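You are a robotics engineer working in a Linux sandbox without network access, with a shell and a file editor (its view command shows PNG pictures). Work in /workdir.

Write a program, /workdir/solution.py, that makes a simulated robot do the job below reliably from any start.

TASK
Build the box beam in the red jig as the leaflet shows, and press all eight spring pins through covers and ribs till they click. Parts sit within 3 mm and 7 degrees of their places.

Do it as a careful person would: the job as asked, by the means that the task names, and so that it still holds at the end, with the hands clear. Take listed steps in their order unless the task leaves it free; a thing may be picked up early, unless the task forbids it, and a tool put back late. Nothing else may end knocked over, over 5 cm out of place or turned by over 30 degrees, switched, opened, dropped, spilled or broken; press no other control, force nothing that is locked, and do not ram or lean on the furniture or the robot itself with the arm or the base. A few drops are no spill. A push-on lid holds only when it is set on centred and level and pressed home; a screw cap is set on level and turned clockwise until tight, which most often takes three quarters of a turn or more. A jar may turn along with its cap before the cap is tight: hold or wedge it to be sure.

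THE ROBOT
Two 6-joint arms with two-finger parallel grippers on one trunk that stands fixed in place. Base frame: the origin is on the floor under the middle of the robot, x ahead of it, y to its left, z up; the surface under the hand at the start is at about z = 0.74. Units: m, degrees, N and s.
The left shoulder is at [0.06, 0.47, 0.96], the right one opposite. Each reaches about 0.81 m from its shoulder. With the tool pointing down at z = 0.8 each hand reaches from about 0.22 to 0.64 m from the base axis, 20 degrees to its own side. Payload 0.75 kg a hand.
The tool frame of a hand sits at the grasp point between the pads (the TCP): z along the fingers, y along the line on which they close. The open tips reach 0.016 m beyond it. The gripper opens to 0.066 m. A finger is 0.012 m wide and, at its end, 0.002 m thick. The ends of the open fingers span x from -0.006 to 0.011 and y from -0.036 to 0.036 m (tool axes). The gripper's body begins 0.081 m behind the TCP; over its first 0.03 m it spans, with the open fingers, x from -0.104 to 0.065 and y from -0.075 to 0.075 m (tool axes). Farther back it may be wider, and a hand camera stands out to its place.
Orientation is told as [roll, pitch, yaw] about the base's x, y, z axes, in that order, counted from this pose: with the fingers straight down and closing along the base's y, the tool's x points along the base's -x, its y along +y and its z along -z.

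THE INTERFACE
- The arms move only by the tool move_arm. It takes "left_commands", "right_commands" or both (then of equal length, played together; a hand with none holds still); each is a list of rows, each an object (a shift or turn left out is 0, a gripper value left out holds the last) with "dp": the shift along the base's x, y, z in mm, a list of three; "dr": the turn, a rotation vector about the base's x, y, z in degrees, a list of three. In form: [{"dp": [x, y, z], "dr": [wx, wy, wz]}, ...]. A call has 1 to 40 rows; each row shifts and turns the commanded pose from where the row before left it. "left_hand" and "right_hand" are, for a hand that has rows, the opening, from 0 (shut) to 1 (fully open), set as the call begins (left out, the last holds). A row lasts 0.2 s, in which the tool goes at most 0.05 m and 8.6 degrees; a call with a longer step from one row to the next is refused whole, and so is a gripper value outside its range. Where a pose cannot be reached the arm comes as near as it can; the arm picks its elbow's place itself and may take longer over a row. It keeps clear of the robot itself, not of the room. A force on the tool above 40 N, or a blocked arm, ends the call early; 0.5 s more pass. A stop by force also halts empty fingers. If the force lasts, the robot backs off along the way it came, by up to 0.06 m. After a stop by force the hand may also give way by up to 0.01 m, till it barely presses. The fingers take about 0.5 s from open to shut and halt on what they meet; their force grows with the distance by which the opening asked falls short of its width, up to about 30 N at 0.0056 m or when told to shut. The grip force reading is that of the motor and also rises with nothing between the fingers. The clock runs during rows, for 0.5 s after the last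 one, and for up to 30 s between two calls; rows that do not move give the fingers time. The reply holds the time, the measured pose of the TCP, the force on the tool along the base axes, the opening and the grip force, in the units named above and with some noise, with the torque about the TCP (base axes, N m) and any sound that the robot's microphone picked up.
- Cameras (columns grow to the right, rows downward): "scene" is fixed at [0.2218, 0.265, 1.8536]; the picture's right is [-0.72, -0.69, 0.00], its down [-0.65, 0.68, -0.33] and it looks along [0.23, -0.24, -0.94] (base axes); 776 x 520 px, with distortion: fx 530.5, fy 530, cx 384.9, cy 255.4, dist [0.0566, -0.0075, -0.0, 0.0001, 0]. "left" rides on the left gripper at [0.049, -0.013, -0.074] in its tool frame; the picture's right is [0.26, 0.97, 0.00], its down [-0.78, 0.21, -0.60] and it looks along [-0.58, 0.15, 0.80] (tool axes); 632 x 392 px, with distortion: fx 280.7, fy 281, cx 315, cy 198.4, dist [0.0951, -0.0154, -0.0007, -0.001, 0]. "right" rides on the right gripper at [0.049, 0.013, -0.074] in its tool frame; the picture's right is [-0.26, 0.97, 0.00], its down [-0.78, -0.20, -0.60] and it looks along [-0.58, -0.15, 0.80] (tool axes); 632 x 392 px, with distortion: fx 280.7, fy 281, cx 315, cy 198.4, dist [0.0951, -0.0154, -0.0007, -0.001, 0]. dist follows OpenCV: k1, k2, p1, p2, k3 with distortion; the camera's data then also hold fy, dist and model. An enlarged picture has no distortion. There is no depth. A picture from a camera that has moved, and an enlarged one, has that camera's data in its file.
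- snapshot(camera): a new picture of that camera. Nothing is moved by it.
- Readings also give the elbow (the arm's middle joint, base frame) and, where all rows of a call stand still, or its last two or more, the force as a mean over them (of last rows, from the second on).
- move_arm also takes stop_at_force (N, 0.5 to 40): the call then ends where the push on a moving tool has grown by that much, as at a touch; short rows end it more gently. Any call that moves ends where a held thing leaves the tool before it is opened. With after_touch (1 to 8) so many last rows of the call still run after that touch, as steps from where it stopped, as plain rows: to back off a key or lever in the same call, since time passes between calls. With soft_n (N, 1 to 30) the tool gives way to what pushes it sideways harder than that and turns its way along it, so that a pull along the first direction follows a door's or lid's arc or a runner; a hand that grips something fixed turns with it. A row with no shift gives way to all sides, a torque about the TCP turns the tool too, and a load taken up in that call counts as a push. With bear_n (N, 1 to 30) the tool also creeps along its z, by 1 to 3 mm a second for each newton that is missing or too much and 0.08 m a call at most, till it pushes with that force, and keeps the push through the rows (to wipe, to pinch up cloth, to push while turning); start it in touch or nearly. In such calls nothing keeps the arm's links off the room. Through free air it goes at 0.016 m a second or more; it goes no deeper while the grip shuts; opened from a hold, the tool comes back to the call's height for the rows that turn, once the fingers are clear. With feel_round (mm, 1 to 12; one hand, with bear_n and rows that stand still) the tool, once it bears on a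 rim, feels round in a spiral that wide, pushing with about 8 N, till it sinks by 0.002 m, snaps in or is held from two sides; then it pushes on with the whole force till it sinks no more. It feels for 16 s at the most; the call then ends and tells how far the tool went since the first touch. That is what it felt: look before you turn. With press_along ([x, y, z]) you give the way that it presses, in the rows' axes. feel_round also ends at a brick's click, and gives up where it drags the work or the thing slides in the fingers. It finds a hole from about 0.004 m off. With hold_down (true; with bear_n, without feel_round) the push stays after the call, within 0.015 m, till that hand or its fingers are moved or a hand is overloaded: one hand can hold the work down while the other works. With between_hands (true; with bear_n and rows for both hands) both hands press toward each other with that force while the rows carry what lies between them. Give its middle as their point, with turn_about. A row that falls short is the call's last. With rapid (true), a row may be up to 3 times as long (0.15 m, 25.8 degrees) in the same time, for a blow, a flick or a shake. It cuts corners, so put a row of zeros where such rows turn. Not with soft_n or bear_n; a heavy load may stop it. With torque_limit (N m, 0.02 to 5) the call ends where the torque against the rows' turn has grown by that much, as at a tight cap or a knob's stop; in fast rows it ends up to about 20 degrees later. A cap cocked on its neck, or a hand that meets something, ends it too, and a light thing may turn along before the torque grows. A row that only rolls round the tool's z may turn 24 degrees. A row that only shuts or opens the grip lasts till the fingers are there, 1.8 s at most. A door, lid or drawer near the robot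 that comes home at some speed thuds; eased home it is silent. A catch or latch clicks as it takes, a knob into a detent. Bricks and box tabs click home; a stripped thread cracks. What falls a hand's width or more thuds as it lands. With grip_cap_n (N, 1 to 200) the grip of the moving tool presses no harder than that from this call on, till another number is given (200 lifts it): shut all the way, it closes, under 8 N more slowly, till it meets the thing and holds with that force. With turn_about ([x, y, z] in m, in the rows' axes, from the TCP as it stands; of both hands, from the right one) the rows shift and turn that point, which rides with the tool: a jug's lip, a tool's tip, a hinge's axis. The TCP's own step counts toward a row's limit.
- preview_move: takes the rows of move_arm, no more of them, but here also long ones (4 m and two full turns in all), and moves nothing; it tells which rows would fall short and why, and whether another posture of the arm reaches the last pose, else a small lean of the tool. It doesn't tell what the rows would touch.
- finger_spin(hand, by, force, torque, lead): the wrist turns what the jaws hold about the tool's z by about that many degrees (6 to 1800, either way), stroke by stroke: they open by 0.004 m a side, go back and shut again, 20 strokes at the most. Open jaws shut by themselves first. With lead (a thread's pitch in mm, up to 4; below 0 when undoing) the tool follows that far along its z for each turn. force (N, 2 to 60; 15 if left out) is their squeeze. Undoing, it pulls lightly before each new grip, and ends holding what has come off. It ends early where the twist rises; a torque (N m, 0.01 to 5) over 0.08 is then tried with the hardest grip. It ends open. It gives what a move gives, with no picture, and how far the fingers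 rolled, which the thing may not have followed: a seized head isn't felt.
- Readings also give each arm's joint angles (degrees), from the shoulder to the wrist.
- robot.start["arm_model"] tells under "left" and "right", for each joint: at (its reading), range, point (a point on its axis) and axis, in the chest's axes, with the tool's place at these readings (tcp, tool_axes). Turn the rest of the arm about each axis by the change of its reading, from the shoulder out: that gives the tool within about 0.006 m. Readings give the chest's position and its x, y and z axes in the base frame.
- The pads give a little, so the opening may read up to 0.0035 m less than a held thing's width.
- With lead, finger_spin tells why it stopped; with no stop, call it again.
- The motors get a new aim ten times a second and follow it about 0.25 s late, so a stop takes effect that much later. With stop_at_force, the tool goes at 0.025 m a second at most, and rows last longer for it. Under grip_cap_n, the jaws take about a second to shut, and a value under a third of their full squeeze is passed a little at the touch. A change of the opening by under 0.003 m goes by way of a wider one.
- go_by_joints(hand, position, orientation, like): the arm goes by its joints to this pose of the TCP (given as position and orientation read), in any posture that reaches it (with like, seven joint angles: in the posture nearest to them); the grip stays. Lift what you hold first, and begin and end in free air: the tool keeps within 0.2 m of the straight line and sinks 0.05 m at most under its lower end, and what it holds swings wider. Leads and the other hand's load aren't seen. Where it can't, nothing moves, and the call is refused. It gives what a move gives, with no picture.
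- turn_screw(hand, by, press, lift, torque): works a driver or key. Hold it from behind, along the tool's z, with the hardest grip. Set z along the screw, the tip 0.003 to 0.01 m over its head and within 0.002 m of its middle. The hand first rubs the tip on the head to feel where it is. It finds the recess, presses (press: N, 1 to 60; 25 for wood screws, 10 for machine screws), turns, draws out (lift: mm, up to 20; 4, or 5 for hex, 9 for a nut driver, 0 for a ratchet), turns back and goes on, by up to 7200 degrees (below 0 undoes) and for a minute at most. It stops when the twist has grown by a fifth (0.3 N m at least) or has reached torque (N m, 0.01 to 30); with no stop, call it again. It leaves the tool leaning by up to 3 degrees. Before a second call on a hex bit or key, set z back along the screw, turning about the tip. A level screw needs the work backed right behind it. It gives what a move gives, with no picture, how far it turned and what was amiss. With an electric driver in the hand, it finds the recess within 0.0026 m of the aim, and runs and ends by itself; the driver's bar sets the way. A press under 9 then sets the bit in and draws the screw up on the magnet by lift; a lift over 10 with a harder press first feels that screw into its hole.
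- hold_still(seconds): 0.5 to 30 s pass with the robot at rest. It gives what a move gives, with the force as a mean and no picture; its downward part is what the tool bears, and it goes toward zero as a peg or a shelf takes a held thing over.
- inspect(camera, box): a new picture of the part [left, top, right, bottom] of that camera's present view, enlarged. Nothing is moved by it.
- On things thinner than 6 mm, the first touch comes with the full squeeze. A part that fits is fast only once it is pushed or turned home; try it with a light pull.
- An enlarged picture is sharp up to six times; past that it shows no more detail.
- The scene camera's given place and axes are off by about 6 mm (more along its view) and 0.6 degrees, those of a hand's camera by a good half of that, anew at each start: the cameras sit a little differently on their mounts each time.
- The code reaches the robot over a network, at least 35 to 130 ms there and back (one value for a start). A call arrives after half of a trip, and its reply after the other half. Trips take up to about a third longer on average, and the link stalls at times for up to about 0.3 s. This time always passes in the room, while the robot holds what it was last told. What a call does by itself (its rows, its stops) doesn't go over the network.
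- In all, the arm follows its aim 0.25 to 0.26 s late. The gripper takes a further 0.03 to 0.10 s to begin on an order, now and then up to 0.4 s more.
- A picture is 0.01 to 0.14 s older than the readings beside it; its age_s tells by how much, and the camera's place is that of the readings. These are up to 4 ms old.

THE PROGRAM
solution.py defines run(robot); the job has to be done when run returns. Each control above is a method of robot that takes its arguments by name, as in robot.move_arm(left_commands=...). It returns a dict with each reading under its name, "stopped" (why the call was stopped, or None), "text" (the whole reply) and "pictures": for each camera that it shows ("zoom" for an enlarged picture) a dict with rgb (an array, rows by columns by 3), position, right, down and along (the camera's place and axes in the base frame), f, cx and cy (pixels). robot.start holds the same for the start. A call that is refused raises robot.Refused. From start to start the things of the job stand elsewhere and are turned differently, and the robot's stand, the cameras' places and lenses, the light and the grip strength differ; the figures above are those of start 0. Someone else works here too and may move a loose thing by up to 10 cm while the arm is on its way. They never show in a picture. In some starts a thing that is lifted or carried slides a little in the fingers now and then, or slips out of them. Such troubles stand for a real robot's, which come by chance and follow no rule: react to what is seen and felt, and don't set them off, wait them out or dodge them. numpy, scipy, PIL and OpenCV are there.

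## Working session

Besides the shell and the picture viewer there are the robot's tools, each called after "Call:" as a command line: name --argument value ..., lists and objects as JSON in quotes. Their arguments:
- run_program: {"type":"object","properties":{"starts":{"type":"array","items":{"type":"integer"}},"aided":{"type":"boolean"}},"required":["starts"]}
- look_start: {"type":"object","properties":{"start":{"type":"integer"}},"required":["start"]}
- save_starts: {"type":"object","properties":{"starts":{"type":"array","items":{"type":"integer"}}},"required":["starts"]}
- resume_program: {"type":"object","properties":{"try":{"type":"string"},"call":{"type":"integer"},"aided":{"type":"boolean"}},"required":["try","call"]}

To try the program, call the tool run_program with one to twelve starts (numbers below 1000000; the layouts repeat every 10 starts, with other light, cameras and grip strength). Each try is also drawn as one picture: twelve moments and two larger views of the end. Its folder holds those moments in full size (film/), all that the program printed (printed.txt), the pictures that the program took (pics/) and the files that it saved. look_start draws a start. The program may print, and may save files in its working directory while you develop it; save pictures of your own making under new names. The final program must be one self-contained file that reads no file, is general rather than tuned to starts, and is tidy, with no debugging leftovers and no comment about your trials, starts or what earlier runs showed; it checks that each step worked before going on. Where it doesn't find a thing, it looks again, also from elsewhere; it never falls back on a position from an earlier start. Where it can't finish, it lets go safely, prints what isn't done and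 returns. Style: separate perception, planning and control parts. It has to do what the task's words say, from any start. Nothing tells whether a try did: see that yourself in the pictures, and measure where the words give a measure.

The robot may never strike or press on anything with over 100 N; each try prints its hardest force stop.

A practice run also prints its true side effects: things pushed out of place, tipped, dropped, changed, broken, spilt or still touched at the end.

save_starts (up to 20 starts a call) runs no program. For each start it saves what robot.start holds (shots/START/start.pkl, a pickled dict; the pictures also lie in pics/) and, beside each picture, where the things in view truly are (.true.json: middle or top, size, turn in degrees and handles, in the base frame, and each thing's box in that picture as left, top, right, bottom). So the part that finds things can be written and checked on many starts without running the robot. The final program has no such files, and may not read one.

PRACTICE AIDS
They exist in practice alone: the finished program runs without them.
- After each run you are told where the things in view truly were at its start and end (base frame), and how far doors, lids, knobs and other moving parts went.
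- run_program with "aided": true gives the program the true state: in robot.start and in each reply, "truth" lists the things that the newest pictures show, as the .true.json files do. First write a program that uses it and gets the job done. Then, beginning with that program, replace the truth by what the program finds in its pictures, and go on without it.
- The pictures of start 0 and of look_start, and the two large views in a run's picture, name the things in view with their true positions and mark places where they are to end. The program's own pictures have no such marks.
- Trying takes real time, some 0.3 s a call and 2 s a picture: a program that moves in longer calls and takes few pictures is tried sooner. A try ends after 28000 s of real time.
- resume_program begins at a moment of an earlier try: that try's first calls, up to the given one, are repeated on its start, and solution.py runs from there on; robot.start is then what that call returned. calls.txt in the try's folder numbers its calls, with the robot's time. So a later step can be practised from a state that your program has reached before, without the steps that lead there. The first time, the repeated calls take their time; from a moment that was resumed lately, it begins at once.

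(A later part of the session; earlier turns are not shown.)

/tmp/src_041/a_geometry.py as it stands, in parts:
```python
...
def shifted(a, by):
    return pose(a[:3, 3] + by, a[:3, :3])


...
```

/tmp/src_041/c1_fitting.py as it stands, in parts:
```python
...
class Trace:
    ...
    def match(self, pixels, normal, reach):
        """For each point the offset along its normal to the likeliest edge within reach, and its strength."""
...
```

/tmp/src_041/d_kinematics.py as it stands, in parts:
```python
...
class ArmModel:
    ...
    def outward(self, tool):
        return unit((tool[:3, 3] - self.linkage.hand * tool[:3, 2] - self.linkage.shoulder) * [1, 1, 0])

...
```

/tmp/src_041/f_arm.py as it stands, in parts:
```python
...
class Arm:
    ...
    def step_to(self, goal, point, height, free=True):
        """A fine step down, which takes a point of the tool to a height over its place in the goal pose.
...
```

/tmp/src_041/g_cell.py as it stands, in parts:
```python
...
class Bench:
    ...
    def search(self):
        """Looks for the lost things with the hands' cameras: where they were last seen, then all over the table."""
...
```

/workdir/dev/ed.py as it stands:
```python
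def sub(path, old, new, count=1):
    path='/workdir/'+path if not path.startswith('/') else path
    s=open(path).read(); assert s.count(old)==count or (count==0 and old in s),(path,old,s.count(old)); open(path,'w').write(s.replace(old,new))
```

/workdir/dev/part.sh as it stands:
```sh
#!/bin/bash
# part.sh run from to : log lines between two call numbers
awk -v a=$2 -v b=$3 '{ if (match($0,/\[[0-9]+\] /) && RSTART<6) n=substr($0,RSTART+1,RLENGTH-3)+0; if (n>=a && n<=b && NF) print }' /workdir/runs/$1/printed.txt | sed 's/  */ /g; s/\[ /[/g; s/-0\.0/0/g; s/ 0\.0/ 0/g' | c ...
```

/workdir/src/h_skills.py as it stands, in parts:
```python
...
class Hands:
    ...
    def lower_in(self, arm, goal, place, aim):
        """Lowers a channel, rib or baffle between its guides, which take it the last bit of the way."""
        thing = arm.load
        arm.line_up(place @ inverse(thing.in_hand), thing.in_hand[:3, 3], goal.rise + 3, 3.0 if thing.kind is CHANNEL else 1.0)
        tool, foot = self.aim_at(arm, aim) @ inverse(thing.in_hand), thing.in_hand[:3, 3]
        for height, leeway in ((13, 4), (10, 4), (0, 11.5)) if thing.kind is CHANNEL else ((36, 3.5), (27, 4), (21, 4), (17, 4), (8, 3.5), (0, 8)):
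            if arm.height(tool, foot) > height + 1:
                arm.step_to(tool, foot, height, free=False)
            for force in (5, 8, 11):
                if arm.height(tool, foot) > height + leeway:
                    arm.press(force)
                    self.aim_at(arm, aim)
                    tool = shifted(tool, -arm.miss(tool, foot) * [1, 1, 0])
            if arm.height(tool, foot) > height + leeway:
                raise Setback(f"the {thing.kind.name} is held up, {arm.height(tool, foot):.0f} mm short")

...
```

```bash
cd /workdir && dev/part.sh 042_start62 300 410 150 | grep -v 'glide'; cat src/f_arm.py
```

```text
 [300] step h0 [-0.5 0.7 0.1] rot 0.3
 [301] grip 22 -> 21.9 force 0
 [303] seen_place 0.61/0.50 n537 d [0.1 0.1 0 0.1 0.1 0]
 [305] look_at [505. 93. 785.] from [-48. 168. 150.]
 [305] seen_place 0.71/0.65 n411 d [-0.3 0.4 -0.1 -0.1 0.1 0.1]
 [305] set #0 0.70/0.65 0.72/0.70 d [0.3 -0.1 -0.2 -0.2 0.2 -0.2]
=== checkpoint call 305 (goal 6) t=707 cpu=65
PICK baffle [545. 245. 779.] by left t52H o22 w2 sk[0 0] cost 2.4 final True
 [307] resting_fit 0.72/0.48 n124 d [-1.3 0.5 -0.2 -0.3 0 -0.2]
 [309] step h4 [0.2 0.9 4.0] rot 0.6
 [310] step h0 [0.0 0.6 0.6] rot 0.5
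 [311] grip 0 -> 0.6 force 33.2
 [313] hold #0 0.74/0.68 0.78/0.77 d [-0.5 -0.1 -0.3 -0.2 0.3 0]
BUILD IN baffle [0. 0. 2.] by left t52H bend 38
 [316] hold #0 0.75/0.75 0.77/0.76 d [-0.3 0 -0.1 0 0.1 0]
 [316] seen_place 0.69/0.59 n364 d [1.4 -0.5 -0.3 0 0 0]
 [318] seen_place 0.50/0.47 n183 d [-1.1 0.4 -0.1 0 0 0.1]
 [320] look_across 0.75/0.70 n301 d [0.6 0.2 -1.1 -0.4 0.1 0.2]
 [322] step h51 [0.1 0 49.4] rot 0.6
 [323] step h47 [-0.4 -0.3 45.7] rot 0.3
 [324] hold #0 0.76/0.76 0.76/0.76 d [-0.1 0 0 0 0.1 0]
 [324] seen_place 0.65/0.49 n372 d [1.1 -0.5 -0.3 -0.1 0.1 0]
 [325] step h36 [-1.4 1.4 33.1] rot 0.3
 [326] step h27 [-1.2 3.6 22.9] rot 0.4
 [327] step h21 [-0.7 -1.0 21.1] rot 0.1
 [328] step h17 [-0.4 -1.0 18.1] rot 0.3
 [329] step h8 [0.9 -2.5 14.4] rot 1.2
 [330] press 5 at [487.0 -37.9 828.8] F [-4.2 3.4 8.0] w 0.6
 [331] hold #0 0.70/0.67 0.72/0.71 d [-0.3 0.2 -0.2 0.1 0.2 0.2]
 [331] seen_place 0.59/0.53 n463 d [1.2 -0.4 -0.4 -0.1 0 0]
 [332] press 8 at [487.0 -38.1 828.7] F [-5.8 11.6 9.6] w 0.6
 [333] hold #0 0.71/0.71 0.73/0.72 d [-0.3 0.1 -0.1 0.1 0.2 0.1]
 [333] seen_place 0.59/0.52 n464 d [1.3 -0.6 -0.4 -0.1 0 0]
 [334] press 11 at [487.0 -38.5 828.5] F [0.1 -3.1 12.0] w 0.6
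 [335] hold #0 0.72/0.72 0.72/0.72 d [-0.2 0.1 -0.1 0.1 0.1 0.1]
 [335] seen_place 0.59/0.53 n462 d [1.5 -0.7 -0.5 -0.1 0 -0.1]
!! [335] the baffle is held up, 15 mm short
the baffle is held up, 15 mm short
 [337] hold #0 0.77/0.77 0.79/0.79 d [-0.2 -0.4 -0.1 -0.3 0.1 -0.2]
BUILD IN baffle [0. 0. 2.] by left t53H bend 38
 [339] hold #0 0.75/0.75 0.75/0.75 d [-0.1 -0.1 0 -0.1 0.1 0]
 [339] seen_place 0.66/0.59 n350 d [1.0 -0.5 -0.1 0 0 0]
 [341] seen_place 0.49/0.46 n185 d [-1.0 0.3 0 0 0 0]
 [343] look_across 0.74/0.69 n302 d [-0.5 0.1 -0.7 -0.1 1.3 0]
 [345] step h51 [-0.1 1.8 46.9] rot 0.5
 [346] step h47 [-0.7 -0.6 48.0] rot 0.3
 [347] hold #0 0.75/0.75 0.76/0.76 d [0 0 0 0 0 0]
 [347] seen_place 0.65/0.48 n351 d [1.0 -0.3 -0.3 0 0 -0.1]
 [348] step h36 [-0.4 -2.0 35.8] rot 0.5
 [349] step h27 [-0.5 0 25.1] rot 0.5
 [350] step h21 [-0.4 0.3 19.2] rot 0.8
 [351] step h17 [-0.6 -2.3 17.8] rot 0.8
 [352] step h8 [1.1 -4.2 14.4] rot 1.4
 [353] press 5 at [487.0 -39.3 828.5] F [-7.8 11.7 7.0] w 0.6
 [354] hold #0 0.72/0.71 0.73/0.73 d [-0.3 0.2 -0.2 0.1 0.2 0.2]
 [354] seen_place 0.59/0.51 n446 d [1.3 -0.6 -0.5 -0.1 0 -0.1]
 [355] press 8 at [487.1 -39.6 828.4] F [-9.5 14.2 10.8] w 0.6
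 [356] hold #0 0.72/0.72 0.73/0.72 d [-0.2 0.2 -0.1 0.2 0.1 0.1]
 [356] seen_place 0.60/0.52 n443 d [1.4 -0.6 -0.5 -0.1 0 -0.1]
 [357] press 11 at [487.0 -40.5 828.4] F [-5.0 5.4 11.7] w 0.7
 [358] hold #0 0.74/0.74 0.74/0.74 d [-0.1 0.2 0 0.2 0.1 0.2]
 [358] seen_place 0.60/0.52 n444 d [1.4 -0.7 -0.8 -0.1 0 -0.1]
!! [358] the baffle is held up, 14 mm short
the baffle is held up, 14 mm short
 [360] hold #0 0.78/0.78 0.79/0.79 d [-0.2 -0.5 -0.1 -0.4 0.1 -0.3]
BUILD IN baffle [0. 0. 2.] by left t53H bend 39
 [362] hold #0 0.76/0.76 0.78/0.78 d [-0.1 -0.2 0 -0.1 0.1 0]
 [362] seen_place 0.67/0.60 n341 d [1.2 -0.5 0.2 0 -0.1 0]
 [364] seen_place 0.49/0.45 n182 d [-0.9 0.4 -0.1 0 0 0]
 [366] look_across 0.74/0.69 n302 d [-1.4 0.3 -0.6 -0.1 2.4 0]
 [368] step h51 [0.1 -0.3 50.8] rot 0.5
 [369] step h47 [-0.2 0.5 46.8] rot 0.5
 [370] hold #0 0.78/0.77 0.78/0.78 d [0 0 0 0 0 0]
 [370] seen_place 0.65/0.48 n337 d [1.1 -0.7 -0.3 -0.1 -0.1 0]
 [371] step h36 [-0.2 2.1 33.7] rot 0.6
 [372] step h27 [-0.8 0.6 24.7] rot 0.7
 [373] step h21 [-0.9 1.1 20.7] rot 1.0
 [374] step h17 [-0.8 -0.8 16.9] rot 1.0
 [375] step h8 [0.8 -3.5 14.4] rot 1.6
 [376] press 5 at [486.8 -39.0 828.1] F [-3.7 6.8 6.8] w 0.6
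 [377] hold #0 0.72/0.71 0.74/0.74 d [-0.3 0.2 -0.2 0.1 0.2 0.2]
 [377] seen_place 0.60/0.51 n435 d [1.3 -0.8 -0.6 -0.1 0 -0.1]
 [378] press 8 at [487.0 -39.7 828.0] F [-9.4 14.3 10.6] w 0.6
 [379] hold #0 0.73/0.72 0.74/0.74 d [-0.3 0.1 -0.1 0.1 0.1 0]
 [379] seen_place 0.59/0.49 n437 d [1.2 -1.0 -0.6 -0.1 0 -0.1]
 [380] press 11 at [487.1 -40.4 827.8] F [-5.1 5.9 13.3] w 0.6
 [381] hold #0 0.73/0.73 0.74/0.74 d [-0.2 0.1 -0.1 0.1 0.1 0.1]
 [381] seen_place 0.59/0.50 n435 d [1.5 -0.9 -0.7 -0.1 0 -0.1]
!! [381] the baffle is held up, 14 mm short
the baffle is held up, 14 mm short
 [383] hold #0 0.78/0.77 0.79/0.73 d [-0.2 -0.3 -0.1 -0.3 0.1 -0.1]
BUILD IN baffle [0. 0. 2.] by left t54H bend 39
 [385] hold #0 0.78/0.77 0.78/0.76 d [-0.1 -0.1 0 -0.1 0 0]
 [385] seen_place 0.66/0.59 n314 d [1.2 -0.7 0.1 0 0 0]
 [387] seen_place 0.52/0.48 n176 d [-1.1 0.3 -0.1 0 0 0.1]
 [389] look_across 0.73/0.67 n301 d [-2.2 0.6 -0.1 0.1 3.8 -0.2]
 [391] step h51 [0.8 0.6 50.8] rot 0.6
 [392] step h47 [0.0 -0.7 47.1] rot 0.8
 [393] hold #0 0.78/0.77 0.78/0.75 d [0 0 0 0 0 0]
 [393] seen_place 0.59/0.48 n284 d [1.0 -0.6 -0.2 0 0 0]
 [394] step h36 [-0.5 -1.5 36.7] rot 0.3
 [395] step h27 [-0.5 -1.2 27.5] rot 0.4
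 [396] step h21 [-0.5 -0.2 18.7] rot 0.5
 [397] step h17 [-0.6 0.6 16.2] rot 0.4
 [398] step h8 [-0.5 0.5 11.6] rot 0.6
 [399] press 5 at [486.0 -34.4 819.3] F [0.2 3.0 4.0] w 0.6
 [400] hold #0 0.71/0.70 0.70/0.68 d [0 0 0 0 0 0.1]
 [400] seen_place 0.59/0.49 n476 d [1.3 -0.8 -0.3 -0.1 0 -0.1]
 [401] step h0 [-0.4 1.2 0.3] rot 0.9
 [402] grip 22 -> 22.1 force 0
 [404] seen_place 0.62/0.55 n322 d [1.1 -0.6 -0.3 -0.1 0.1 -0.1]
 [407] look_at [506. -35. 785.] from [-18. 129. 107.]
 [407] seen_place 0.68/0.59 n313 d [0.2 0.4 -0.6 -0.2 0.1 -0.1]
 [407] set #0 0.71/0.66 0.71/0.68 d [0.0 0.2 -0.1 0.7 -0.1 -0.2]
=== checkpoint call 407 (goal 7) t=890 cpu=74
PICK baffle [545. 285. 779.] by left t25H o22 w2 sk[0 0] cost 1.5 final False
 [409] resting_fit 0.68/0.55 n126 d [-1.1 0.6 -0.2 -0.2 0 0.1]

# ======================================================================================
# CONTROL: the arms
# ======================================================================================


class Slack:
    """How far each joint trails its aim: a sag by gravity, and a play by friction. Learnt on the way."""

    def __init__(self):
        sag_per_load = [0, -0.217, -0.25, -0.4, -0.45, 0]
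        play = [0.16, 0.35, 0.25, 0.12, 0.22, 0.12]
        play_per_load = [0, 0.095, 0.06, 0, 0, 0]
        self.terms = np.column_stack([sag_per_load, play, play_per_load, np.zeros(6), np.zeros(6)])
        self.doubts = np.array([np.diag([b, 0.15, d, 0.2, 0.05]) ** 2
                                for b, d in zip([0, .04, .08, .3, .3, 0], [0, .03, .05, .1, .1, 0])])

    @staticmethod
    def _features(load, sense):
        return np.column_stack([load, sense, sense * np.abs(load), np.ones(6), sense])

    def lag(self, load, sense):
        return (self.terms * self._features(load, sense)).sum(1)

    def forget(self, distance):
        """Far from where they were learnt, the local terms count for less."""
        self.doubts[:, 3, 3] += min(distance / 200, 1) * 0.15 ** 2 + 0.01 ** 2
        self.doubts[:, 4, 4] += min(distance / 200, 1) * 0.05 ** 2 + 0.01 ** 2

    def learn(self, load, sense, lag, slid, noise):
        """A joint that slid shows its lag; one that stuck shows only that the lag is no smaller."""
        features = self._features(load, sense)
        surprise = lag - self.lag(load, sense)
        for joint in np.flatnonzero(slid | (surprise * sense > 0)):
            lever = self.doubts[joint] @ features[joint]
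            gain = lever / (lever @ features[joint] + noise ** 2)
            self.terms[joint] += gain * surprise[joint]
            self.doubts[joint] -= np.outer(gain, lever)


class Setback(Exception):
    """A step did not work out; the message says what was seen or felt."""


class Arm:
    """Moves one arm to true poses, making up for its errors, its sag and its play."""

    def __init__(self, robot, side):
        self.robot, self.side = robot, side
        self.model, self.slack = ArmModel(robot.start, side), Slack()
        self.linkage = self.model.linkage
        self.take(robot.start)
        self.command, self.aim, self.astray = self.read, self.q, True
        self.opening, self.load, self.parked, self.sounds = FULL_OPENING, None, False, []

    @property
    def tool(self):
        return self.model.tool(self.q)

    @property
    def width(self):
        return 1000 * float(self.reading("grip_width"))

    def holds_something(self):
        return self.width > EMPTY_WIDTH

    def reading(self, name):
        return np.array(self.reply[f"{self.side}_{name}"], float)

    @property
    def payload(self):
        return self.load.kind.weight if self.load else 0.0

    def loads(self, q):
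        return self.linkage.loads(q, self.payload)

    def call(self, control, **arguments):
        """Calls one of the robot's controls, and notes what was heard."""
        try:
            reply = getattr(self.robot, control)(**arguments)
        except self.robot.Refused as refusal:
            self.command, self.aim, self.astray = self.read, self.q, True
            raise Setback(f"{control} was refused: {refusal}") from refusal
        self.sounds += re.findall(r"\w+", " ".join(re.findall(r"heard:(.*)", reply["text"])))
        return reply

    def take(self, reply):
        self.reply, self.read = reply, read_pose(reply, self.side)
        self.q = self.linkage.blend(self.reading("joint angles")[USED_JOINTS], self.read)

    def look(self, box=None):
        """A picture of the hand's camera, placed by the arm's model, in which the fingers count as a screen."""
        reply = self.call("snapshot", camera=self.side) if box is None else self.call("inspect", camera=self.side, box=box)
        picture = reply["pictures"][self.side if box is None else "zoom"]
        self.read = told_camera(picture) @ self.model.told_fingers
        self.q = self.linkage.blend(self.q, self.read)
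        view = View(picture, self.model.camera(self.q))
        view.screens = [(fingers_shape(self.width), self.tool)]
        return view

    def anchor(self):
        """Gives the robot an absolute command near the present pose, so that the commanded pose is known."""
        wanted = self.linkage.tool(self.q + self.slack.lag(self.loads(self.q), np.zeros(6)))
        place = wanted[:3, 3].round()
        angles = Rotation.from_matrix(wanted[:3, :3] @ POINTING_DOWN).as_euler("xyz", degrees=True).round()
        self.take(self.call("go_by_joints", hand=self.side, position=(place / 1000).tolist(), orientation=angles.tolist(),
                            like=np.insert(self.q, 2, 0).round(1).tolist()))
        self.command = pose(place, Rotation.from_euler("xyz", angles, degrees=True).as_matrix() @ POINTING_DOWN)
        self.aim, self.astray = self.linkage.solve(self.command), False

    def send(self, commands, opening=None, **options):
        """Sends the commanded pose through these poses. The robot rounds each row's shift to tenths."""
        rows = []
        for command in commands:
            whole = gap(self.command, command)
            parts = int(max(np.linalg.norm(whole[:3]) / 48, np.linalg.norm(whole[3:]) / 8.3)) + 1
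            for _ in range(parts):
                rows.append(np.r_[(whole[:3] / parts).round(1), (whole[3:] / parts).round(2)])
                self.command = nudged(self.command, rows[-1])
        if opening is not None and opening != self.opening:
            self.opening, options[f"{self.side}_hand"] = opening, min(opening / FULL_OPENING, 1.0)
        self.aim, self.parked, before = self.linkage.solve(self.command), False, self.read
        for first in range(0, len(rows), 40):
            listed = [{"dp": row[:3].tolist(), "dr": row[3:].tolist()} for row in rows[first:first + 40]]
            self.take(self.call("move_arm", **{f"{self.side}_commands": listed}, **options))
            trouble = self.reply["stopped"] or ("out of reach" if "out of reach" in self.reply["text"] else None)
            if trouble:
                self.command, self.aim, self.astray = self.read, self.q, True
                raise Setback(f"the {self.side} arm's move ended early: {trouble}")
        self.slack.forget(np.linalg.norm(gap(before, self.read) * [1, 1, 1, 3, 3, 3]))

    def grip(self, opening, force=200):
        self.send([self.command], opening, grip_cap_n=force)

    def hold(self, thing, in_hand, grasp):
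        self.load, thing.state, thing.in_hand, thing.grasp, thing.sighted = thing, "held", in_hand, grasp, False

    def carried(self, opening=None):
        """The hand and its load, each a (shape, pose in the tool's frame)."""
        hand = [(hand_shape(max(self.width, opening or 0) // 4 * 4 + 4, self.side), np.eye(4))]
        return hand + [(self.load.kind.shape, self.load.in_hand)] if self.load else hand

    def travel(self, goal, room, opening=None):
        """Goes over the things to a tool pose."""
        if self.astray:
            self.anchor()
        self.sweep(plan_path(self.model, self.q, goal, self.carried(opening), room), opening=opening)

    def glide(self, *tools, **options):
        """Goes through tool poses along straight lines."""
        if np.linalg.norm(gap(tools[-1], self.model.tool(self.model.joints(tools[-1])))) > 3:
            raise Setback(f"the {self.side} arm doesn't reach there")
        legs = zip((self.tool,) + tools, tools)
        self.sweep([q for start, end in legs for q in straight(self.model, start, end, self.q)], **options)

    def miss(self, goal, point):
        """The way from a point of the tool to where it would be in the goal pose."""
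        return carry(goal, point) - carry(self.tool, point)

    def height(self, goal, point):
        return -self.miss(goal, point)[2]

    def step_to(self, goal, point, height, free=True):
        """A fine step down, which takes a point of the tool to a height over its place in the goal pose.

        It draws the tool in only so far that the shoulder, whose play is wide, needn't turn back.
        """
        shift = self.miss(goal, point) + height * Z
        shift[:2] *= 0.8 * (np.linalg.norm(shift[:2]) > 0.3)
        turn_per_shift = np.linalg.inv(self.linkage.jacobian(self.q))[1, :3]
        outward = unit(turn_per_shift * [1, 1, 0])
        self.nudge(shift + outward * np.clip(-(turn_per_shift @ shift) / (turn_per_shift @ outward), 0, max(-shift @ outward, 0)), free)

    def lower(self, goal, point, heights, leeway, complaint):
        """Goes down by way of some heights over the goal pose, and complains if the tool stays behind at a second try."""
        for height in heights:
            for _ in range(2):
                self.step_to(goal, point, height, free=False)
                if self.height(goal, point) < height + leeway:
                    break
            else:
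                raise Setback(f"{complaint}, {self.height(goal, point):.0f} mm short")

    def line_up(self, goal, point, height, within):
        """Comes down till a point of the tool is at a height over its place in the goal pose, and in line with it."""
        for _ in range(4):
            self.glide(shifted(goal, (height + 18) * Z), shifted(goal, (height + 9) * Z))
            self.step_to(goal, point, height + 4)
            self.step_to(goal, point, height)
            if np.linalg.norm(self.miss(goal, point)[:2]) < within:
                break

    def press(self, force):
        """Pushes down with about this force (N), by aims that give each joint its share of it."""
        sinking = np.linalg.solve(self.linkage.jacobian(self.q), np.r_[-Z, 0, 0, 0])
        sense = np.clip(sinking / 0.04, -1, 1) * (force > 0)
        aim = self.q + self.slack.lag(self.linkage.loads(self.q, self.payload - force), sense)
        self.send([self.linkage.tool(step) for step in np.linspace(self.aim, aim, 4)[1:]])

    def park(self, room):
        """Swings the arm out to its side, clear of the work and of the scene camera's view."""
        if not self.parked:
            outward = 1 if self.side == "left" else -1
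            self.travel(pose(self.linkage.shoulder + (70, 250 * outward, 60), about_z(75 * outward) @ POINTING_DOWN), room)
            self.parked = True

    def sweep(self, path, free=True, **options):
        """Takes the joints through the path's angles, to within a millimetre or two at the tool."""
        begin = passed = self.q
        aims, sense = [self.aim], np.zeros(6)
        for q in self.model.spare_shoulder(self.q, path, self.payload):
            moving = np.abs(q - passed) > 0.03
            turned = moving & (np.sign(q - passed) != sense)
            sense, begin = np.where(turned, np.sign(q - passed), sense), np.where(turned, passed, begin)
            if turned.any():
                aims.append(np.where(moving, passed + self.slack.lag(self.loads(passed), sense), aims[-1]))
            aims.append(np.where(moving, q + self.slack.lag(self.loads(q), sense), aims[-1]))
            passed = np.where(moving, q, passed)
        self.send([self.linkage.tool(aim) for aim in paced(np.clip(aims, *self.linkage.limits.T))], **options)
        if free:
            self.slack.learn(self.loads(self.q), sense, self.aim - self.q, (self.q - begin) * sense > 0.2, 0.2)

    def nudge(self, shift, free=True, **options):
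        """Shifts the tool finely. The command isn't turned, since small turns make the wrist jitter."""
        shift = self.linkage.tool(self.model.joints(shifted(self.tool, shift)))[:3, 3] - self.linkage.tool(self.q)[:3, 3]
        length = np.linalg.norm(shift)
        parts = [1 - rest / length for rest in (22, 12, 6, 2.2) if rest < length - 1.5] + [1]
        q, aim, command, commands, sense = self.q, self.aim, self.command, [], np.zeros(6)
        begin, start = self.q, self.linkage.tool(self.q)[:3, 3]
        for part in parts:
            load = self.loads(q)
            upper = np.maximum(self.slack.lag(load, np.ones(6)), aim - q)
            lower = np.minimum(self.slack.lag(load, -np.ones(6)), aim - q)
            moves, steers = self.linkage.jacobian(q)[:3], np.linalg.inv(self.linkage.jacobian(aim))[:, :3]
            wanted = start + part * shift - self.linkage.tool(q)[:3, 3]
            step = wanted.copy()
            for _ in range(40):
                lag = aim + steers @ step - q
                step += 0.6 * (wanted - moves @ (lag - np.clip(lag, lower, upper)))
                step = wanted + np.clip(step - wanted, [-5, -5, -22], [5, 5, 22])
            if part == 1 and np.linalg.norm(step) < 2:
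                commands.append(shifted(command, step + 2.2 * Z))
            command = shifted(command, step)
            commands.append(command)
            aim = self.linkage.solve(command)
            slid = aim - q - np.clip(aim - q, lower, upper)
            turned = (np.abs(slid) > 0.01) & (np.sign(slid) != sense)
            sense, begin = np.where(turned, np.sign(slid), sense), np.where(turned, q, begin)
            q = q + slid
        self.send(commands, **options)
        if free:
            sense = np.where(np.abs(self.q - begin) > 0.1, np.sign(self.q - begin), sense)
            self.slack.learn(self.loads(self.q), sense, self.aim - self.q, (self.q - begin) * sense > 0.1, 0.06)
```

View /workdir/runs/042_start60/film.png

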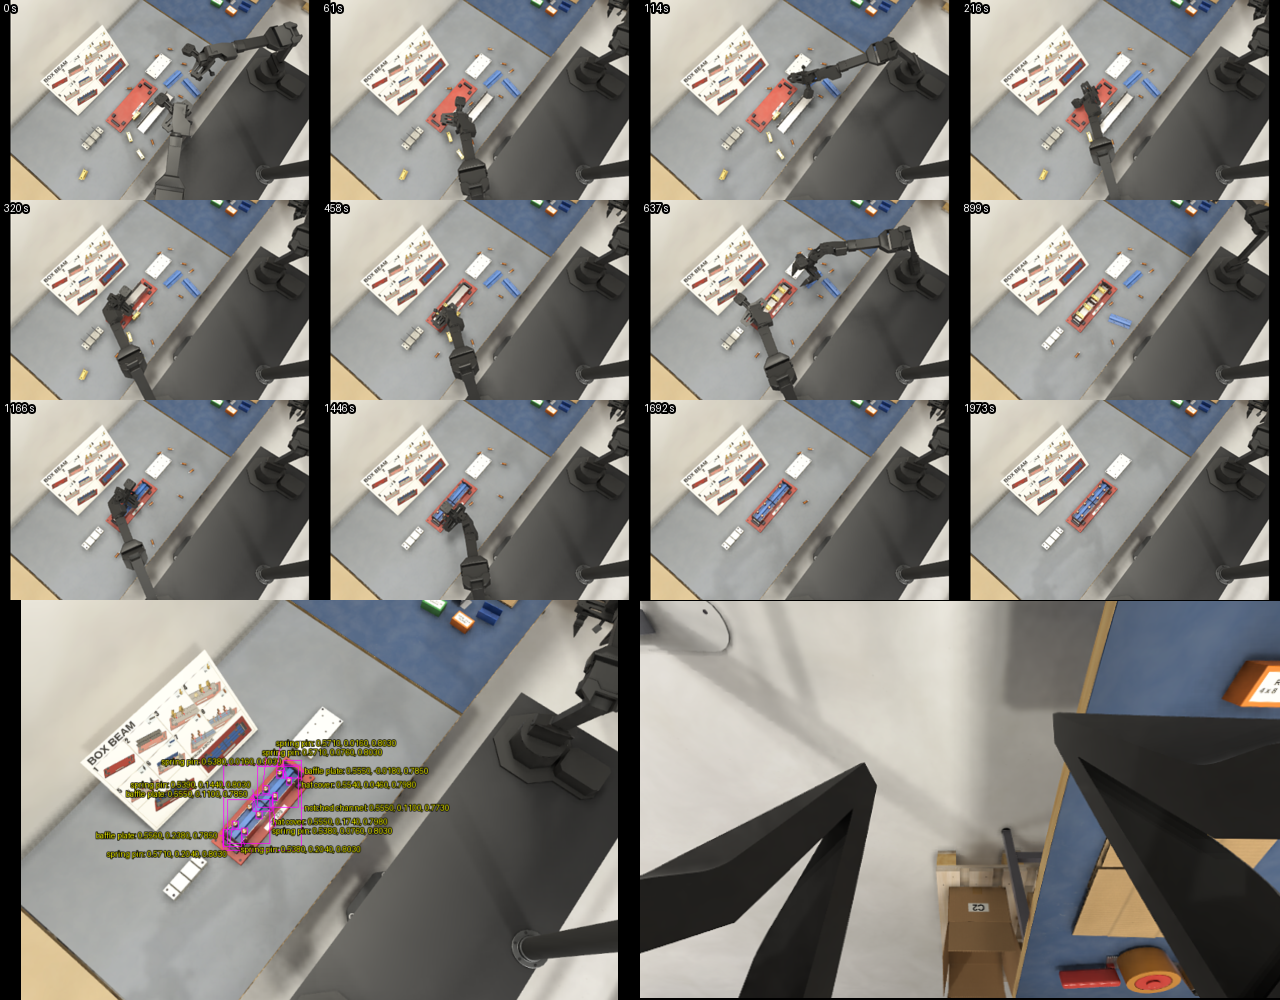

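```bash
cd /workdir && cat > /tmp/h.py <<'E'
import re,sys,glob
rows=[]
for p in sorted(glob.glob('/workdir/runs/04*/printed.txt')+glob.glob('/workdir/runs/039*/printed.txt')):
    cur=None
    for l in open(p):
        m=re.match(r'BUILD IN (\w+) \[(.*?)\] by (\w+) (\S+) bend (\d+)',l)
        if m:
            cur=dict(run=p.split('/')[-2],kind=m[1],x=m[2].split()[0],side=m[3],t=m[4],bend=int(m[5]),steps={},res='ok',press=0) if m[1] in('rib','baffle') else None
            if cur: rows.append(cur)
        if l.startswith(('PICK','===')): cur=None
        if not cur: continue
        m=re.search(r'step h(\d+) \[(.*?)\]',l)
        if m: cur['steps'][int(m[1])]=[float(x) for x in m[2].split()]
        if ' press ' in l: cur['press']+=1
        if l.startswith('!!'): cur['res']=l.split(']')[1].strip()[-22:]; cur=None
for r in rows:
    s=-1 if r['side']=='left' else 1
    f=lambda h:'%5.1f@%4.1f'%(s*r['steps'][h][1],r['steps'][h][2]) if h in r['steps'] else '     -    '
    if 21 in r['steps'] or 17 in r['steps']:
        r['last']=s*r['steps'][17 if 17 in r['steps'] else 21][1]
        r['line']='%s %s %s %s b%d | %s %s %s %s p%d %s'%(r['run'][:3]+r['run'][9:],r['kind'][0],r['x'],r['side'][0],r['bend'],f(21),f(17),f(8),f(0),r['press'],r['res'])
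R=[r for r in rows if 'last' in r]
print(len(R))
for r in R:
    if r['res']!='ok': print(r['line'])
import numpy as np
for lo,hi in ((-9,-2),(-2,-1),(-1,-0.3),(-0.3,0.3),(0.3,1),(1,2),(2,9)):
    S=[r for r in R if lo<=r['last']<hi]; print(lo,hi,len(S),sum('short' in r['res'] for r in S))
for lo,hi in ((0,40),(40,50),(50,60),(60,70),(70,200)):
    S=[r for r in R if lo<=r['bend']<hi]; print('bend',lo,hi,len(S),sum('short' in r['res'] for r in S))
E
python3 /tmp/h.py
```

```text
64
04150 r 95. l b63 |   2.1@20.9   2.3@16.9   2.4@13.3      -     p3 s held up, 13 mm short
04154 r 33. l b30 |  -0.2@20.6   0.6@17.0   1.4@13.4      -     p3 s held up, 13 mm short
04154 b 0. r b66 |  -0.4@20.8   1.4@17.8   4.2@14.7      -     p3 s held up, 15 mm short
04157 r 33. r b46 |   0.1@21.7   3.1@18.3   4.8@14.0      -     p3 s held up, 14 mm short
04262 b 0. l b38 |   1.0@21.1   1.0@18.1   2.5@14.4      -     p3 s held up, 15 mm short
04262 b 0. l b38 |  -0.3@19.2   2.3@17.8   4.2@14.4      -     p3 s held up, 14 mm short
04262 b 0. l b39 |  -1.1@20.7   0.8@16.9   3.5@14.4      -     p3 s held up, 14 mm short
04266 r 33. l b53 |  -0.3@20.6   0.7@16.5   1.7@13.2      -     p3 s held up, 13 mm short
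-9 -2 0 0
-2 -1 14 0
-1 -0.3 16 0
-0.3 0.3 18 0
0.3 1 9 3
1 2 4 2
2 9 3 3
bend 0 40 14 4
bend 40 50 14 1
bend 50 60 17 1
bend 60 70 14 2
bend 70 200 5 0
```

```bash
cd /workdir && python3 - <<'E'
import sys; sys.path.insert(0,'dev')
from ed import sub
sub('src/h_skills.py','''        """Lowers a channel, rib or baffle between its guides, which take it the last bit of the way."""
        thing = arm.load
''','''        """Lowers a channel, rib or baffle between its guides, which take it the last bit of the way.

        Ears are kept to the near side of their notches, since an arm that bears on something slides outward.
        """
        thing = arm.load
        near = -1.8 * aim[:3, 0] * (aim[:3, 0] @ arm.model.outward(arm.tool))
''')
sub('src/h_skills.py','''                arm.step_to(tool, foot, height, free=False)
            for force in (5, 8, 11):''','''                arm.step_to(shifted(tool, near * (height > 15)), foot, height, free=False)
            for force in (5, 8, 11):''')
E
dev/part.sh 042_start60 530 575 150 | grep -v 'glide\|seen_pl'; echo; dev/part.sh 042_start61 655 670 150 | grep -v 'glide\|seen_pl';  echo; dev/part.sh 042_start61 768 783 150 | grep -v 'glide\|seen_pl'
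```

```text
 [531] step h20 [-1.7 0.8 18.4] rot 0.7
 [532] step h16 [-0.4 1.0 15.3] rot 0.8
 [534] step h20 [0.4 -0.8 19.5] rot 0.2
 [535] step h16 [0.7 0 15.9] rot 0.5
 [536] hold #0 0.51/0.45 0.57/0.49 d [0.3 0.1 -0.1 -0.1 -0.2 0]
 [537] step h13 [1.2 0.5 12.6] rot 0.5
 [538] step h9 [0.4 0.3 9.8] rot 0.6
 [539] press 4 at [567.3 204.0 830.5] F [-1.2 0.6 5.5] w 12.7
 [540] hold #0 0.44/0.41 0.49/0.44 0.55/0.43 d [0.0 0 -0.3 0 0 0]
 [541] press 8 at [565.0 204.0 827.9] F [2.4 -3.1 6.8] w 12.7
 [542] press 11 at [563.7 204.3 826.0] F [-0.6 0.5 12.4] w 12.8
 [543] press 14 at [562.9 204.4 822.8] F [5.0 -3.3 13.4] w 12.7
 [544] press 17 at [563.0 204.5 822.5] F [4.7 -4.0 19.3] w 12.7
 [545] press 0 at [563.0 204.2 822.7] F [3.5 -2.7 -2.5] w 12.8
 [546] grip 16 -> 16.0 force 0.4
 [551] look_at [575. 204. 803.] from [-64. 114. 109.]
 [551] set #1 0.38/0.32 0.48/0.46 0.52/0.47 d [0.6 0 3.1 -0.8 0.8 0.2]
 [553] look_at [575. 204. 803.] from [18. 58. 155.]
 [553] set #1 0.38/0.25 0.49/0.47 0.51/0.47 d [0.3 0.2 3.5 -0.3 0.3 0.2]
!! [553] the pin isn't home
the pin isn't home
SURVEY pin[640 -247 747] pin[418 -268 746] pin[605 -309 746] pin[373 -99 746] pin[437 374 746] pin[482 -279 747] pin[477 43 747]
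PRESS HOME [0.3 0.2 3.5 -0.5 0 -83.8]
 [569] step h18 [0.5 -0.5 16.4] rot 0.2
 [570] step h14 [0.3 0.3 14.2] rot 0.1
 [571] step h9 [0.8 0.5 9.2] rot 0
 [572] step h5 [-1.1 0.5 3.4] rot 0.2
 [573] grip 0 -> 12.8 force 22.6
 [574] press 8 at [574.4 205.3 835.9] F [-3.3 1.0 8.9] w 12.8
 [575] move_arm: heard: snap
 [575] press 11 at [573.4 206.3 831.8] F [8.0 -3.3 10.7] w 12.8

 [655] step h9 [0 -0.7 8.2] rot 0.6
 [656] press 4 at [480.6 38.6 828.6] F [0.2 2.1 5.7] w 12.7
 [657] hold #0 0.50/0.50 0.55/0.51 d [0.2 0.6 0.1 0.6 -0.1 0]
 [658] press 8 at [479.7 38.2 825.5] F [1.5 4.1 7.8] w 12.7
 [659] press 11 at [478.7 37.5 824.0] F [-1.9 -3.1 12.8] w 12.7
 [660] press 14 at [476.6 38.1 817.8] F [0.4 -0.2 13.6] w 11.5
 [661] press 0 at [476.5 37.9 818.1] F [3.5 7.7 -1.2] w 11.5
 [662] grip 32 -> 32.3 force 0
 [667] look_at [491. 41. 803.] from [41. -119. 157.]
 [667] set #1 0.33/0.21 0.55/0.51 d [0 0.5 4.1 -0.4 1.8 -0.1]
 [670] look_at [491. 41. 803.] from [-127. -121. 149.]
 [670] set #1 0.40/0.26 0.52/0.48 d [0.5 0.5 4.1 -0.4 1.1 -0.1]
!! [670] the pin isn't home
the pin isn't home

 [768] hold #0 0.60/0.55 0.61/0.55 d [0.1 0 -0.1 0 0 0]
 [769] step h13 [0.6 -0.4 13.3] rot 0.4
 [770] step h9 [0.1 0.4 10.3] rot 0.5
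 [771] press 4 at [514.5 -27.8 832.8] F [1.9 2.0 4.6] w 12.7
 [772] hold #0 0.56/0.52 0.58/0.51 d [0.1 0.1 -0.1 0.1 -0.1 0]
 [773] press 8 at [513.3 -28.4 828.9] F [0.7 0.2 7.3] w 12.7
 [774] press 11 at [512.6 -29.0 826.9] F [-0.7 -1.0 10.6] w 12.7
 [775] press 14 at [512.4 -29.7 822.0] F [-2.8 -4.2 13.5] w 12.7
 [776] press 0 at [512.4 -29.8 822.2] F [-3.3 -4.4 -1.9] w 12.7
 [777] grip 16 -> 15.9 force 0.1
 [781] look_at [524. -27. 803.] from [-37. -170. 153.]
 [781] set #1 0.31/0.21 0.49/0.45 0.51/0.43 d [0.2 -0.1 3.6 0.3 1.0 -0.1]
 [783] look_at [524. -27. 803.] from [42. -119. 190.]
 [783] set #1 0.35/0.22 0.50/0.45 0.52/0.45 d [0.2 -0.1 3.8 0.3 0.5 0]
!! [783] the pin isn't home
the pin isn't home
```

```bash
cd /workdir && dev/part.sh 042_start61 112 250 170 | grep -v 'glide\|seen_pl\|step h[1-9]' | cut -c1-260
```

```text
 [113] resting_fit 0.61/0.56 n208 d [1.6 1.4 -0.3 0 0 -0.1]
 [113] resting_fit 0.54/0.42 n174 d [3.5 2.3 -0.3 0 0 -0.1]
 [113] resting_fit 0.30/0.18 n210 d [1.8 1.6 0 -0.3 0.1 -0.3]
 [113] resting_fit 0.38/0.31 n226 d [1.7 1.4 -0.2 -0.2 -0.1 -0.1]
 [116] step h0 [-0.3 0.4 -0.4] rot 0.6
 [117] grip 0 -> 16.8 force 20.1
 [119] hold #0 0.67/0.63 0.69/0.66 d [-0.2 -1.8 0.8 -1.8 -0.7 0]
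BUILD IN rib [33. 0. 2.] by left t33L bend 53
 [120] move_arm: stopped in row 10 (left hand): the held thing left the tool; the commanded pose is now the measured one
!! [120] the left arm's move ended early: stopped in row 10 (left hand): the held thing left the tool; the commanded pose is now the measured one
the left arm's move ended early: stopped in row 10 (left hand): the held thing left the tool; the commanded pose is now the measured one
SURVEY baf[547 246 779] baf[547 286 779] baf[547 326 779] rib[611 98 759] rib[277 380 749] rib[640 181 759] rib[665 260 759] cov[677 -316 748] cov[628 -82 749] pin[401 -2
PICK rib [665. 260. 759.] by left t25L o38 w18 sk[0 0] cost 0.6 final False
 [134] resting_fit 0.55/0.47 n224 d [2.2 -1.1 0.6 0 -0.2 -0.4]
 [134] resting_fit 0.46/0.35 n182 d [0.2 -1.2 0 0 0 0.4]
 [134] resting_fit 0.40/0.33 n165 d [0 -1.2 0.2 -0.1 0.1 0.3]
 [134] resting_fit 0.39/0.35 n207 d [2.2 -1.1 0.5 -0.1 -0.2 0.3]
 [137] step h0 [0.7 1.1 -0.4] rot 0.6
 [138] grip 0 -> 17.1 force 19.9
 [140] hold #0 0.59/0.52 0.59/0.51 d [-0.7 -0.5 -0.4 -0.9 -0.2 0]
SET DOWN [329. 66. 740.] t24L
 [143] hold #0 0.60/0.55 0.60/0.55 d [0.2 0.2 0.2 0.3 -0.1 0.2]
 [146] step h-1 [0.4 -0.2 -0.8] rot 0.6
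 [147] grip 38 -> 38.0 force 0
PICK rib [329. 66. 759.] by left t32L o38 w18 sk[0 0] cost 0.1 final True
 [151] resting_fit 0.58/0.53 n199 d [0.4 0.6 -0.9 0 -0.2 0.8]
 [151] resting_fit 0.46/0.37 n184 d [2.1 0.6 -0.6 0 0 0.8]
 [151] resting_fit 0.34/0.30 n212 d [2.0 0.6 -0.4 0.4 0 0.7]
 [151] resting_fit 0.39/0.32 n220 d [0.2 0.7 -0.6 0.3 -0.2 1.0]
 [154] step h0 [-0.6 -0.3 0.2] rot 0.7
 [155] grip 0 -> 16.9 force 20.0
 [157] hold #0 0.61/0.56 0.61/0.56 d [0.8 0.2 0.3 0.1 -0.3 -0.3]
BUILD IN rib [33. 0. 2.] by left t32L bend 51
 [159] hold #0 0.49/0.46 0.48/0.46 0.48/0.45 d [-0.3 0 0 0.1 0.3 -0.1]
 [166] hold #0 0.54/0.49 0.54/0.49 d [0.3 0.2 0 0.2 -0.2 0.1]
 [172] step h0 [0.5 -0.1 0.3] rot 0.5
 [173] grip 38 -> 37.9 force 0.1
 [177] look_at [508. 40. 771.] from [-30. 129. 128.]
 [177] set #0 0.56/0.53 0.57/0.53 d [0 0.2 -0.2 0.4 -0.1 0]
=== checkpoint call 177 (goal 2) t=426 cpu=46
PICK rib [640. 181. 759.] by left t32L o66.0 w49 sk[0 0] cost 1.1 final False
 [179] resting_fit 0.70/0.67 n251 d [1.9 -0.8 0.3 0 -0.1 0.2]
 [179] resting_fit 0.50/0.39 n230 d [1.9 -0.8 0.2 0 -0.2 0.4]
 [179] resting_fit 0.35/0.16 n313 d [1.1 -2.2 0.8 0 -0.1 0.2]
 [179] resting_fit 0.32/0.16 n335 d [3.4 3.8 0.5 -0.1 -0.2 0.5]
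 [182] step h0 [-0.1 -0.2 -1.5] rot 1.3
 [183] grip 0 -> 54.8 force 19.4
!! [183] the fingers shut to 55 mm on the rib
the fingers shut to 55 mm on the rib
 [185] hold #0 0.72/0.71 0.73/0.73 d [0.9 -0.2 1.5 -0.3 -0.7 0]
SET DOWN [329. 66. 740.] t32L
 [187] hold #0 0.74/0.71 0.74/0.72 d [0.1 0 0.1 0 -0.4 0]
 [190] step h-1 [0.7 0.5 -0.7] rot 0.9
 [191] grip 66.0 -> 65.8 force 0.1
PICK rib [329. 66. 759.] by left t15H o38 w18 sk[0 0] cost 0 final True
 [194] resting_fit 0.71/0.68 n154 d [-1.2 -0.2 -0.7 0.1 -0.2 0.1]
 [194] resting_fit 0.66/0.40 n126 d [-1.9 1.6 -0.4 0.1 -0.2 -0.1]
 [194] resting_fit 0.49/0.35 n130 d [-1.9 1.5 -0.3 0.1 -0.2 0.2]
 [194] resting_fit 0.41/0.36 n158 d [-0.6 0 -0.3 0 0 2.8]
 [197] step h0 [-0.6 -0.1 -0.5] rot 0.5
 [198] grip 0 -> 16.9 force 20.1
 [200] hold #0 0.65/0.61 0.69/0.68 d [0.3 0 -0.2 0 -0.2 -0.1]
BUILD IN rib [95. 0. 2.] by left t15H bend 55
 [202] hold #0 0.57/0.44 0.59/0.47 d [-0.2 -0.3 0 -0.1 -0.1 -0.1]
 [209] hold #0 0.60/0.57 0.62/0.58 d [0 -0.2 0 -0.2 0 0.2]
 [214] step h0 [-0.9 -1.1 -0.8] rot 0.3
 [215] grip 38 -> 38.0 force 0
 [219] look_at [508. 102. 771.] from [-38. 125. 127.]
 [219] set #0 0.60/0.57 0.62/0.59 d [-0.4 -0.2 -0.5 0.4 -0.2 0.1]
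=== checkpoint call 219 (goal 3) t=515 cpu=56
PICK rib [611. 98. 759.] by left t32L o66.0 w60 sk[0 0] cost 1.7 final False
 [221] resting_fit 0.67/0.65 n237 d [1.3 -0.8 -0.2 0 -0.1 0.3]
 [221] resting_fit 0.47/0.36 n217 d [1.4 -0.8 -0.3 0 -0.1 0.4]
 [221] resting_fit 0.35/0.20 n294 d [0.9 -1.7 0.3 0 -0.1 0.4]
 [221] resting_fit 0.32/0.14 n315 d [1.0 -0.8 0.2 0 -0.1 -0.6]
!! [224] the fingers don't get down beside the rib, 7 mm short
the fingers don't get down beside the rib, 7 mm short
SURVEY baf[547 246 779] baf[547 286 779] baf[547 326 779] rib[612 98 759] rib[277 380 749] cov[677 -316 748] cov[628 -82 749] pin[401 -258 747] pin[450 -203 746] pin[325 
PICK rib [612. 98. 759.] by left t32L o66.0 w60 sk[0 0] cost 1.7 final False
 [238] resting_fit 0.66/0.64 n240 d [0.2 -0.2 -0.2 0 -0.1 0]
 [238] resting_fit 0.46/0.34 n222 d [0.2 -0.2 -0.3 0 -0.1 0]
 [238] resting_fit 0.35/0.18 n299 d [-0.2 -1.0 0.3 0 0 0.2]
 [238] resting_fit 0.31/0.15 n320 d [-0.1 -0.3 0.3 0 0 -1.9]
 [242] step h0 [-0.1 0.3 -0.3] rot 0.3
 [243] grip 0 -> 59.1 force 19.8
 [245] hold #0 0.69/0.64 0.69/0.64 d [0.6 -0.1 1.3 -0.1 -0.5 -0.1]
SET DOWN [329. 66. 740.] t31L
 [247] hold #0 0.71/0.66 0.72/0.67 d [-1.5 -0.6 -2.2 -0.6 1.4 -0.2]
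 [250] step h-1 [-0.4 -0.3 -0.4] rot 0.3
```

```bash
cd /workdir && dev/part.sh 042_start62 40 60 300 | grep -v 'glide\|seen_pl\|step h[1-9]' | head; echo ...;  dev/part.sh 042_start62 545 592 170 | grep -v 'glide\|seen_pl'; echo ...; dev/part.sh 042_start62 812 870 170 | grep -v 'glide\|seen_pl\|step h[1-9]'
```

```text
 [47] resting_fit 01/0.01 n81 d [-4.9 0.4 0 0 0 1.7]
 [47] resting_fit 01/0.01 n82 d [-8.0 0.2 -0.1 -0.1 0 2.6]
!! [47] the pin is not where it was
the pin is not where it was
SURVEY baf[545 205 779] baf[545 245 779] baf[545 285 779] cha[362 60 762] rib[273 67 759] rib[408 288 759] rib[353 352 759] rib[283 245 759] cov[333 -386 748] cov[444 -346 748] pin[355 -234 746] pin[688 -265 746] pin[583 -352 746] pin[301 -132 746] pin[517 -489 746] pin[391 -140 746] pin[630 -158 74
PUSH pin [583. -352. 746.] by right t0L way [-5. -15. 0.]
 [59] resting_fit 0.64/0.54 n228 d [1.4 -0.4 0.5 -0.1 0.2 -0.2]
 [59] resting_fit 0.46/0.36 n86 d [2.5 -1.3 -0.2 -0.2 0 1.3]
 [59] resting_fit 0.34/0.20 n88 d [0.2 -0.5 0 0.3 0 4.3]
PUSH pin [585. -353. 746.] by right t0H way [-5. -15. 0.]
...
 [545] move_arm: heard: snap
 [545] press 11 at [510.6 55.6 823.9] F [2.7 5.8 11.2] w 12.6
 [546] press 0 at [509.9 56.2 824.0] F [-6.7 -10.9 -1.1] w 12.6
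 [547] grip 16 -> 15.7 force 0.1
=== checkpoint call 548 (goal 11) t=1198 cpu=88
PICK pin [301. -132. 746.] by right t39H o32 w12 sk[0 0] cost 1.2 final True
 [550] resting_fit 0.41/0.36 n92 d [0.3 -2.0 -0.3 0 0 0.3]
 [550] resting_fit 0.33/0.27 n91 d [0.7 -2.9 -0.2 0.1 0.1 -2.0]
 [552] step h4 [0.4 0.6 3.3] rot 0.5
 [553] step h0 [0.9 1.0 -0.2] rot 0.6
 [554] grip 0 -> 21.1 force 3.6
 [555] grip 0 -> 19.5 force 6.0
 [556] grip 32 -> 32.1 force 0
!! [556] the fingers shut to 20 mm on the pin
the fingers shut to 20 mm on the pin
SURVEY pin[688 -265 746] pin[573 -403 746] pin[302 -134 746] pin[517 -489 747] pin[391 -140 746] pin[630 -158 746] pin[581 -218 746]
PICK pin [517. -489. 747.] by right t34H o32 w12 sk[0 0] cost 1.6 final True
 [568] resting_fit 0.44/0.37 n93 d [3.7 -1.9 -0.3 0 0 0]
 [568] resting_fit 0.33/0.21 n87 d [4.1 -0.7 -0.2 -0.1 0.2 2.2]
 [570] step h4 [0.4 0.3 4.3] rot 1.2
 [571] step h0 [-0.5 0.1 -0.7] rot 0.8
 [572] grip 0 -> 13.6 force 4.3
 [573] grip 0 -> 12.5 force 29.9
 [575] hold #0 0.43/0.38 0.48/0.40 0.50/0.39 d [0.1 0 -0.2 0 -0.1 0.1]
BUILD IN pin [34. -16.5 30.3] by right t54L bend 55
 [578] hold #1 0.37/0.34 0.47/0.45 0.49/0.45 d [2.8 0.1 -1.2 0.2 0.4 0]
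 [580] step h20 [-0.5 0.7 21.2] rot 0.5
 [581] step h16 [-0.3 1.8 17.0] rot 0.2
 [583] step h20 [-0.5 -1.0 18.8] rot 0.4
 [584] step h16 [0.4 0.4 16.6] rot 0.3
 [585] hold #0 0.47/0.46 0.48/0.45 0.49/0.45 d [0.1 0 0 0 0 0]
 [586] step h13 [0.6 0 12.5] rot 0.7
 [587] step h9 [1.3 0.8 9.4] rot 0.7
 [588] press 4 at [510.3 -0.4 829.0] F [-0.7 -1.7 5.1] w 12.4
 [589] hold #2 0.44/0.40 0.47/0.43 0.59/0.53 d [-2.1 -0.2 1.5 -0.6 19.1 -1.6]
!! [589] the pin has slid in the fingers
the pin has slid in the fingers
 [591] hold #2 0.40/0.26 0.41/0.26 0.43/0.41 d [4.9 0.1 -2.6 0.3 -14.6 -0.1]
BUILD IN pin [34. -16.5 30.3] by right t58L bend 47
...
 [812] press 11 at [481.1 -125.4 822.6] F [0.1 -0.4 10.0] w 12.4
 [813] move_arm: heard: snap
 [813] press 14 at [480.8 -125.5 818.0] F [-2.4 -2.7 12.5] w 12.4
 [814] press 0 at [480.8 -125.1 817.9] F [0.3 1.0 -2.0] w 12.4
 [815] grip 16 -> 15.6 force 0
=== checkpoint call 816 (goal 17) t=1770 cpu=126
PICK pin [630. -158. 746.] by right t40H o30 w12 sk[-24 0] cost 3.4 final False
 [819] resting_fit 0.40/0.24 n89 d [1.8 -0.4 -0.2 0.1 0 -0.3]
 [819] resting_fit 0.29/0.10 n85 d [1.1 0 0 0.2 0.1 2.4]
!! [819] the pin is not where it was
the pin is not where it was
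SURVEY pin[252 565 746]
PICK pin [252. 565. 746.] by left t18H o32 w12 sk[0 0] cost 0.1 final False
 [830] resting_fit 0.30/0.06 n88 d [2.2 2.2 0 0 0 0.5]
 [830] resting_fit 0.30/0.04 n89 d [4.7 8.5 0.1 0.1 0.2 -10.6]
!! [830] the pin is not where it was
the pin is not where it was
SEARCH ['pin']
 [840] look_at [252. 565. 740.] from [57. -11. 185.]
 [843] look_at [400. -110. 740.] from [-6. 58. 204.]
 [845] look_at [650. -110. 740.] from [-110. 128. 260.]
SURVEY pin[631 -158 747]
PICK pin [631. -158. 747.] by right t42L o30 w12 sk[-12 -14] cost 4.3 final False
 [850] resting_fit 0.53/0.48 n87 d [0.2 -0.5 -0.4 0.1 0 0.3]
 [850] resting_fit 0.30/0.21 n87 d [-1.2 -1.5 -0.5 -0.2 -0.1 -1.6]
 [854] grip 19 -> 19.7 force 0.1
 [856] grip 0 -> 11.3 force 12.0
 [857] grip 0 -> 10.8 force 29.4
 [859] hold #1 0.29/0.23 0.41/0.37 0.49/0.47 d [-0.4 2.4 0.4 -0.8 -0.1 -0.3]
SET DOWN [305. -70. 745.] t39L
 [862] hold #1 0.46/0.43 0.50/0.47 0.55/0.53 d [0.4 -1.2 -0.5 0.2 0.1 0.4]
 [865] step h-1 [0 0 -1.5] rot 0
 [866] grip 32 -> 31.9 force 0
PICK pin [318. -88. 746.] by right t40H o32 w12 sk[0 0] cost 0 final True
 [869] resting_fit 0.42/0.37 n89 d [-0.5 2.6 -0.3 -0.1 -0.1 -1.3]
 [869] resting_fit 0.34/0.27 n89 d [-1.7 0.6 -0.1 0.1 0.1 -4.1]
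```

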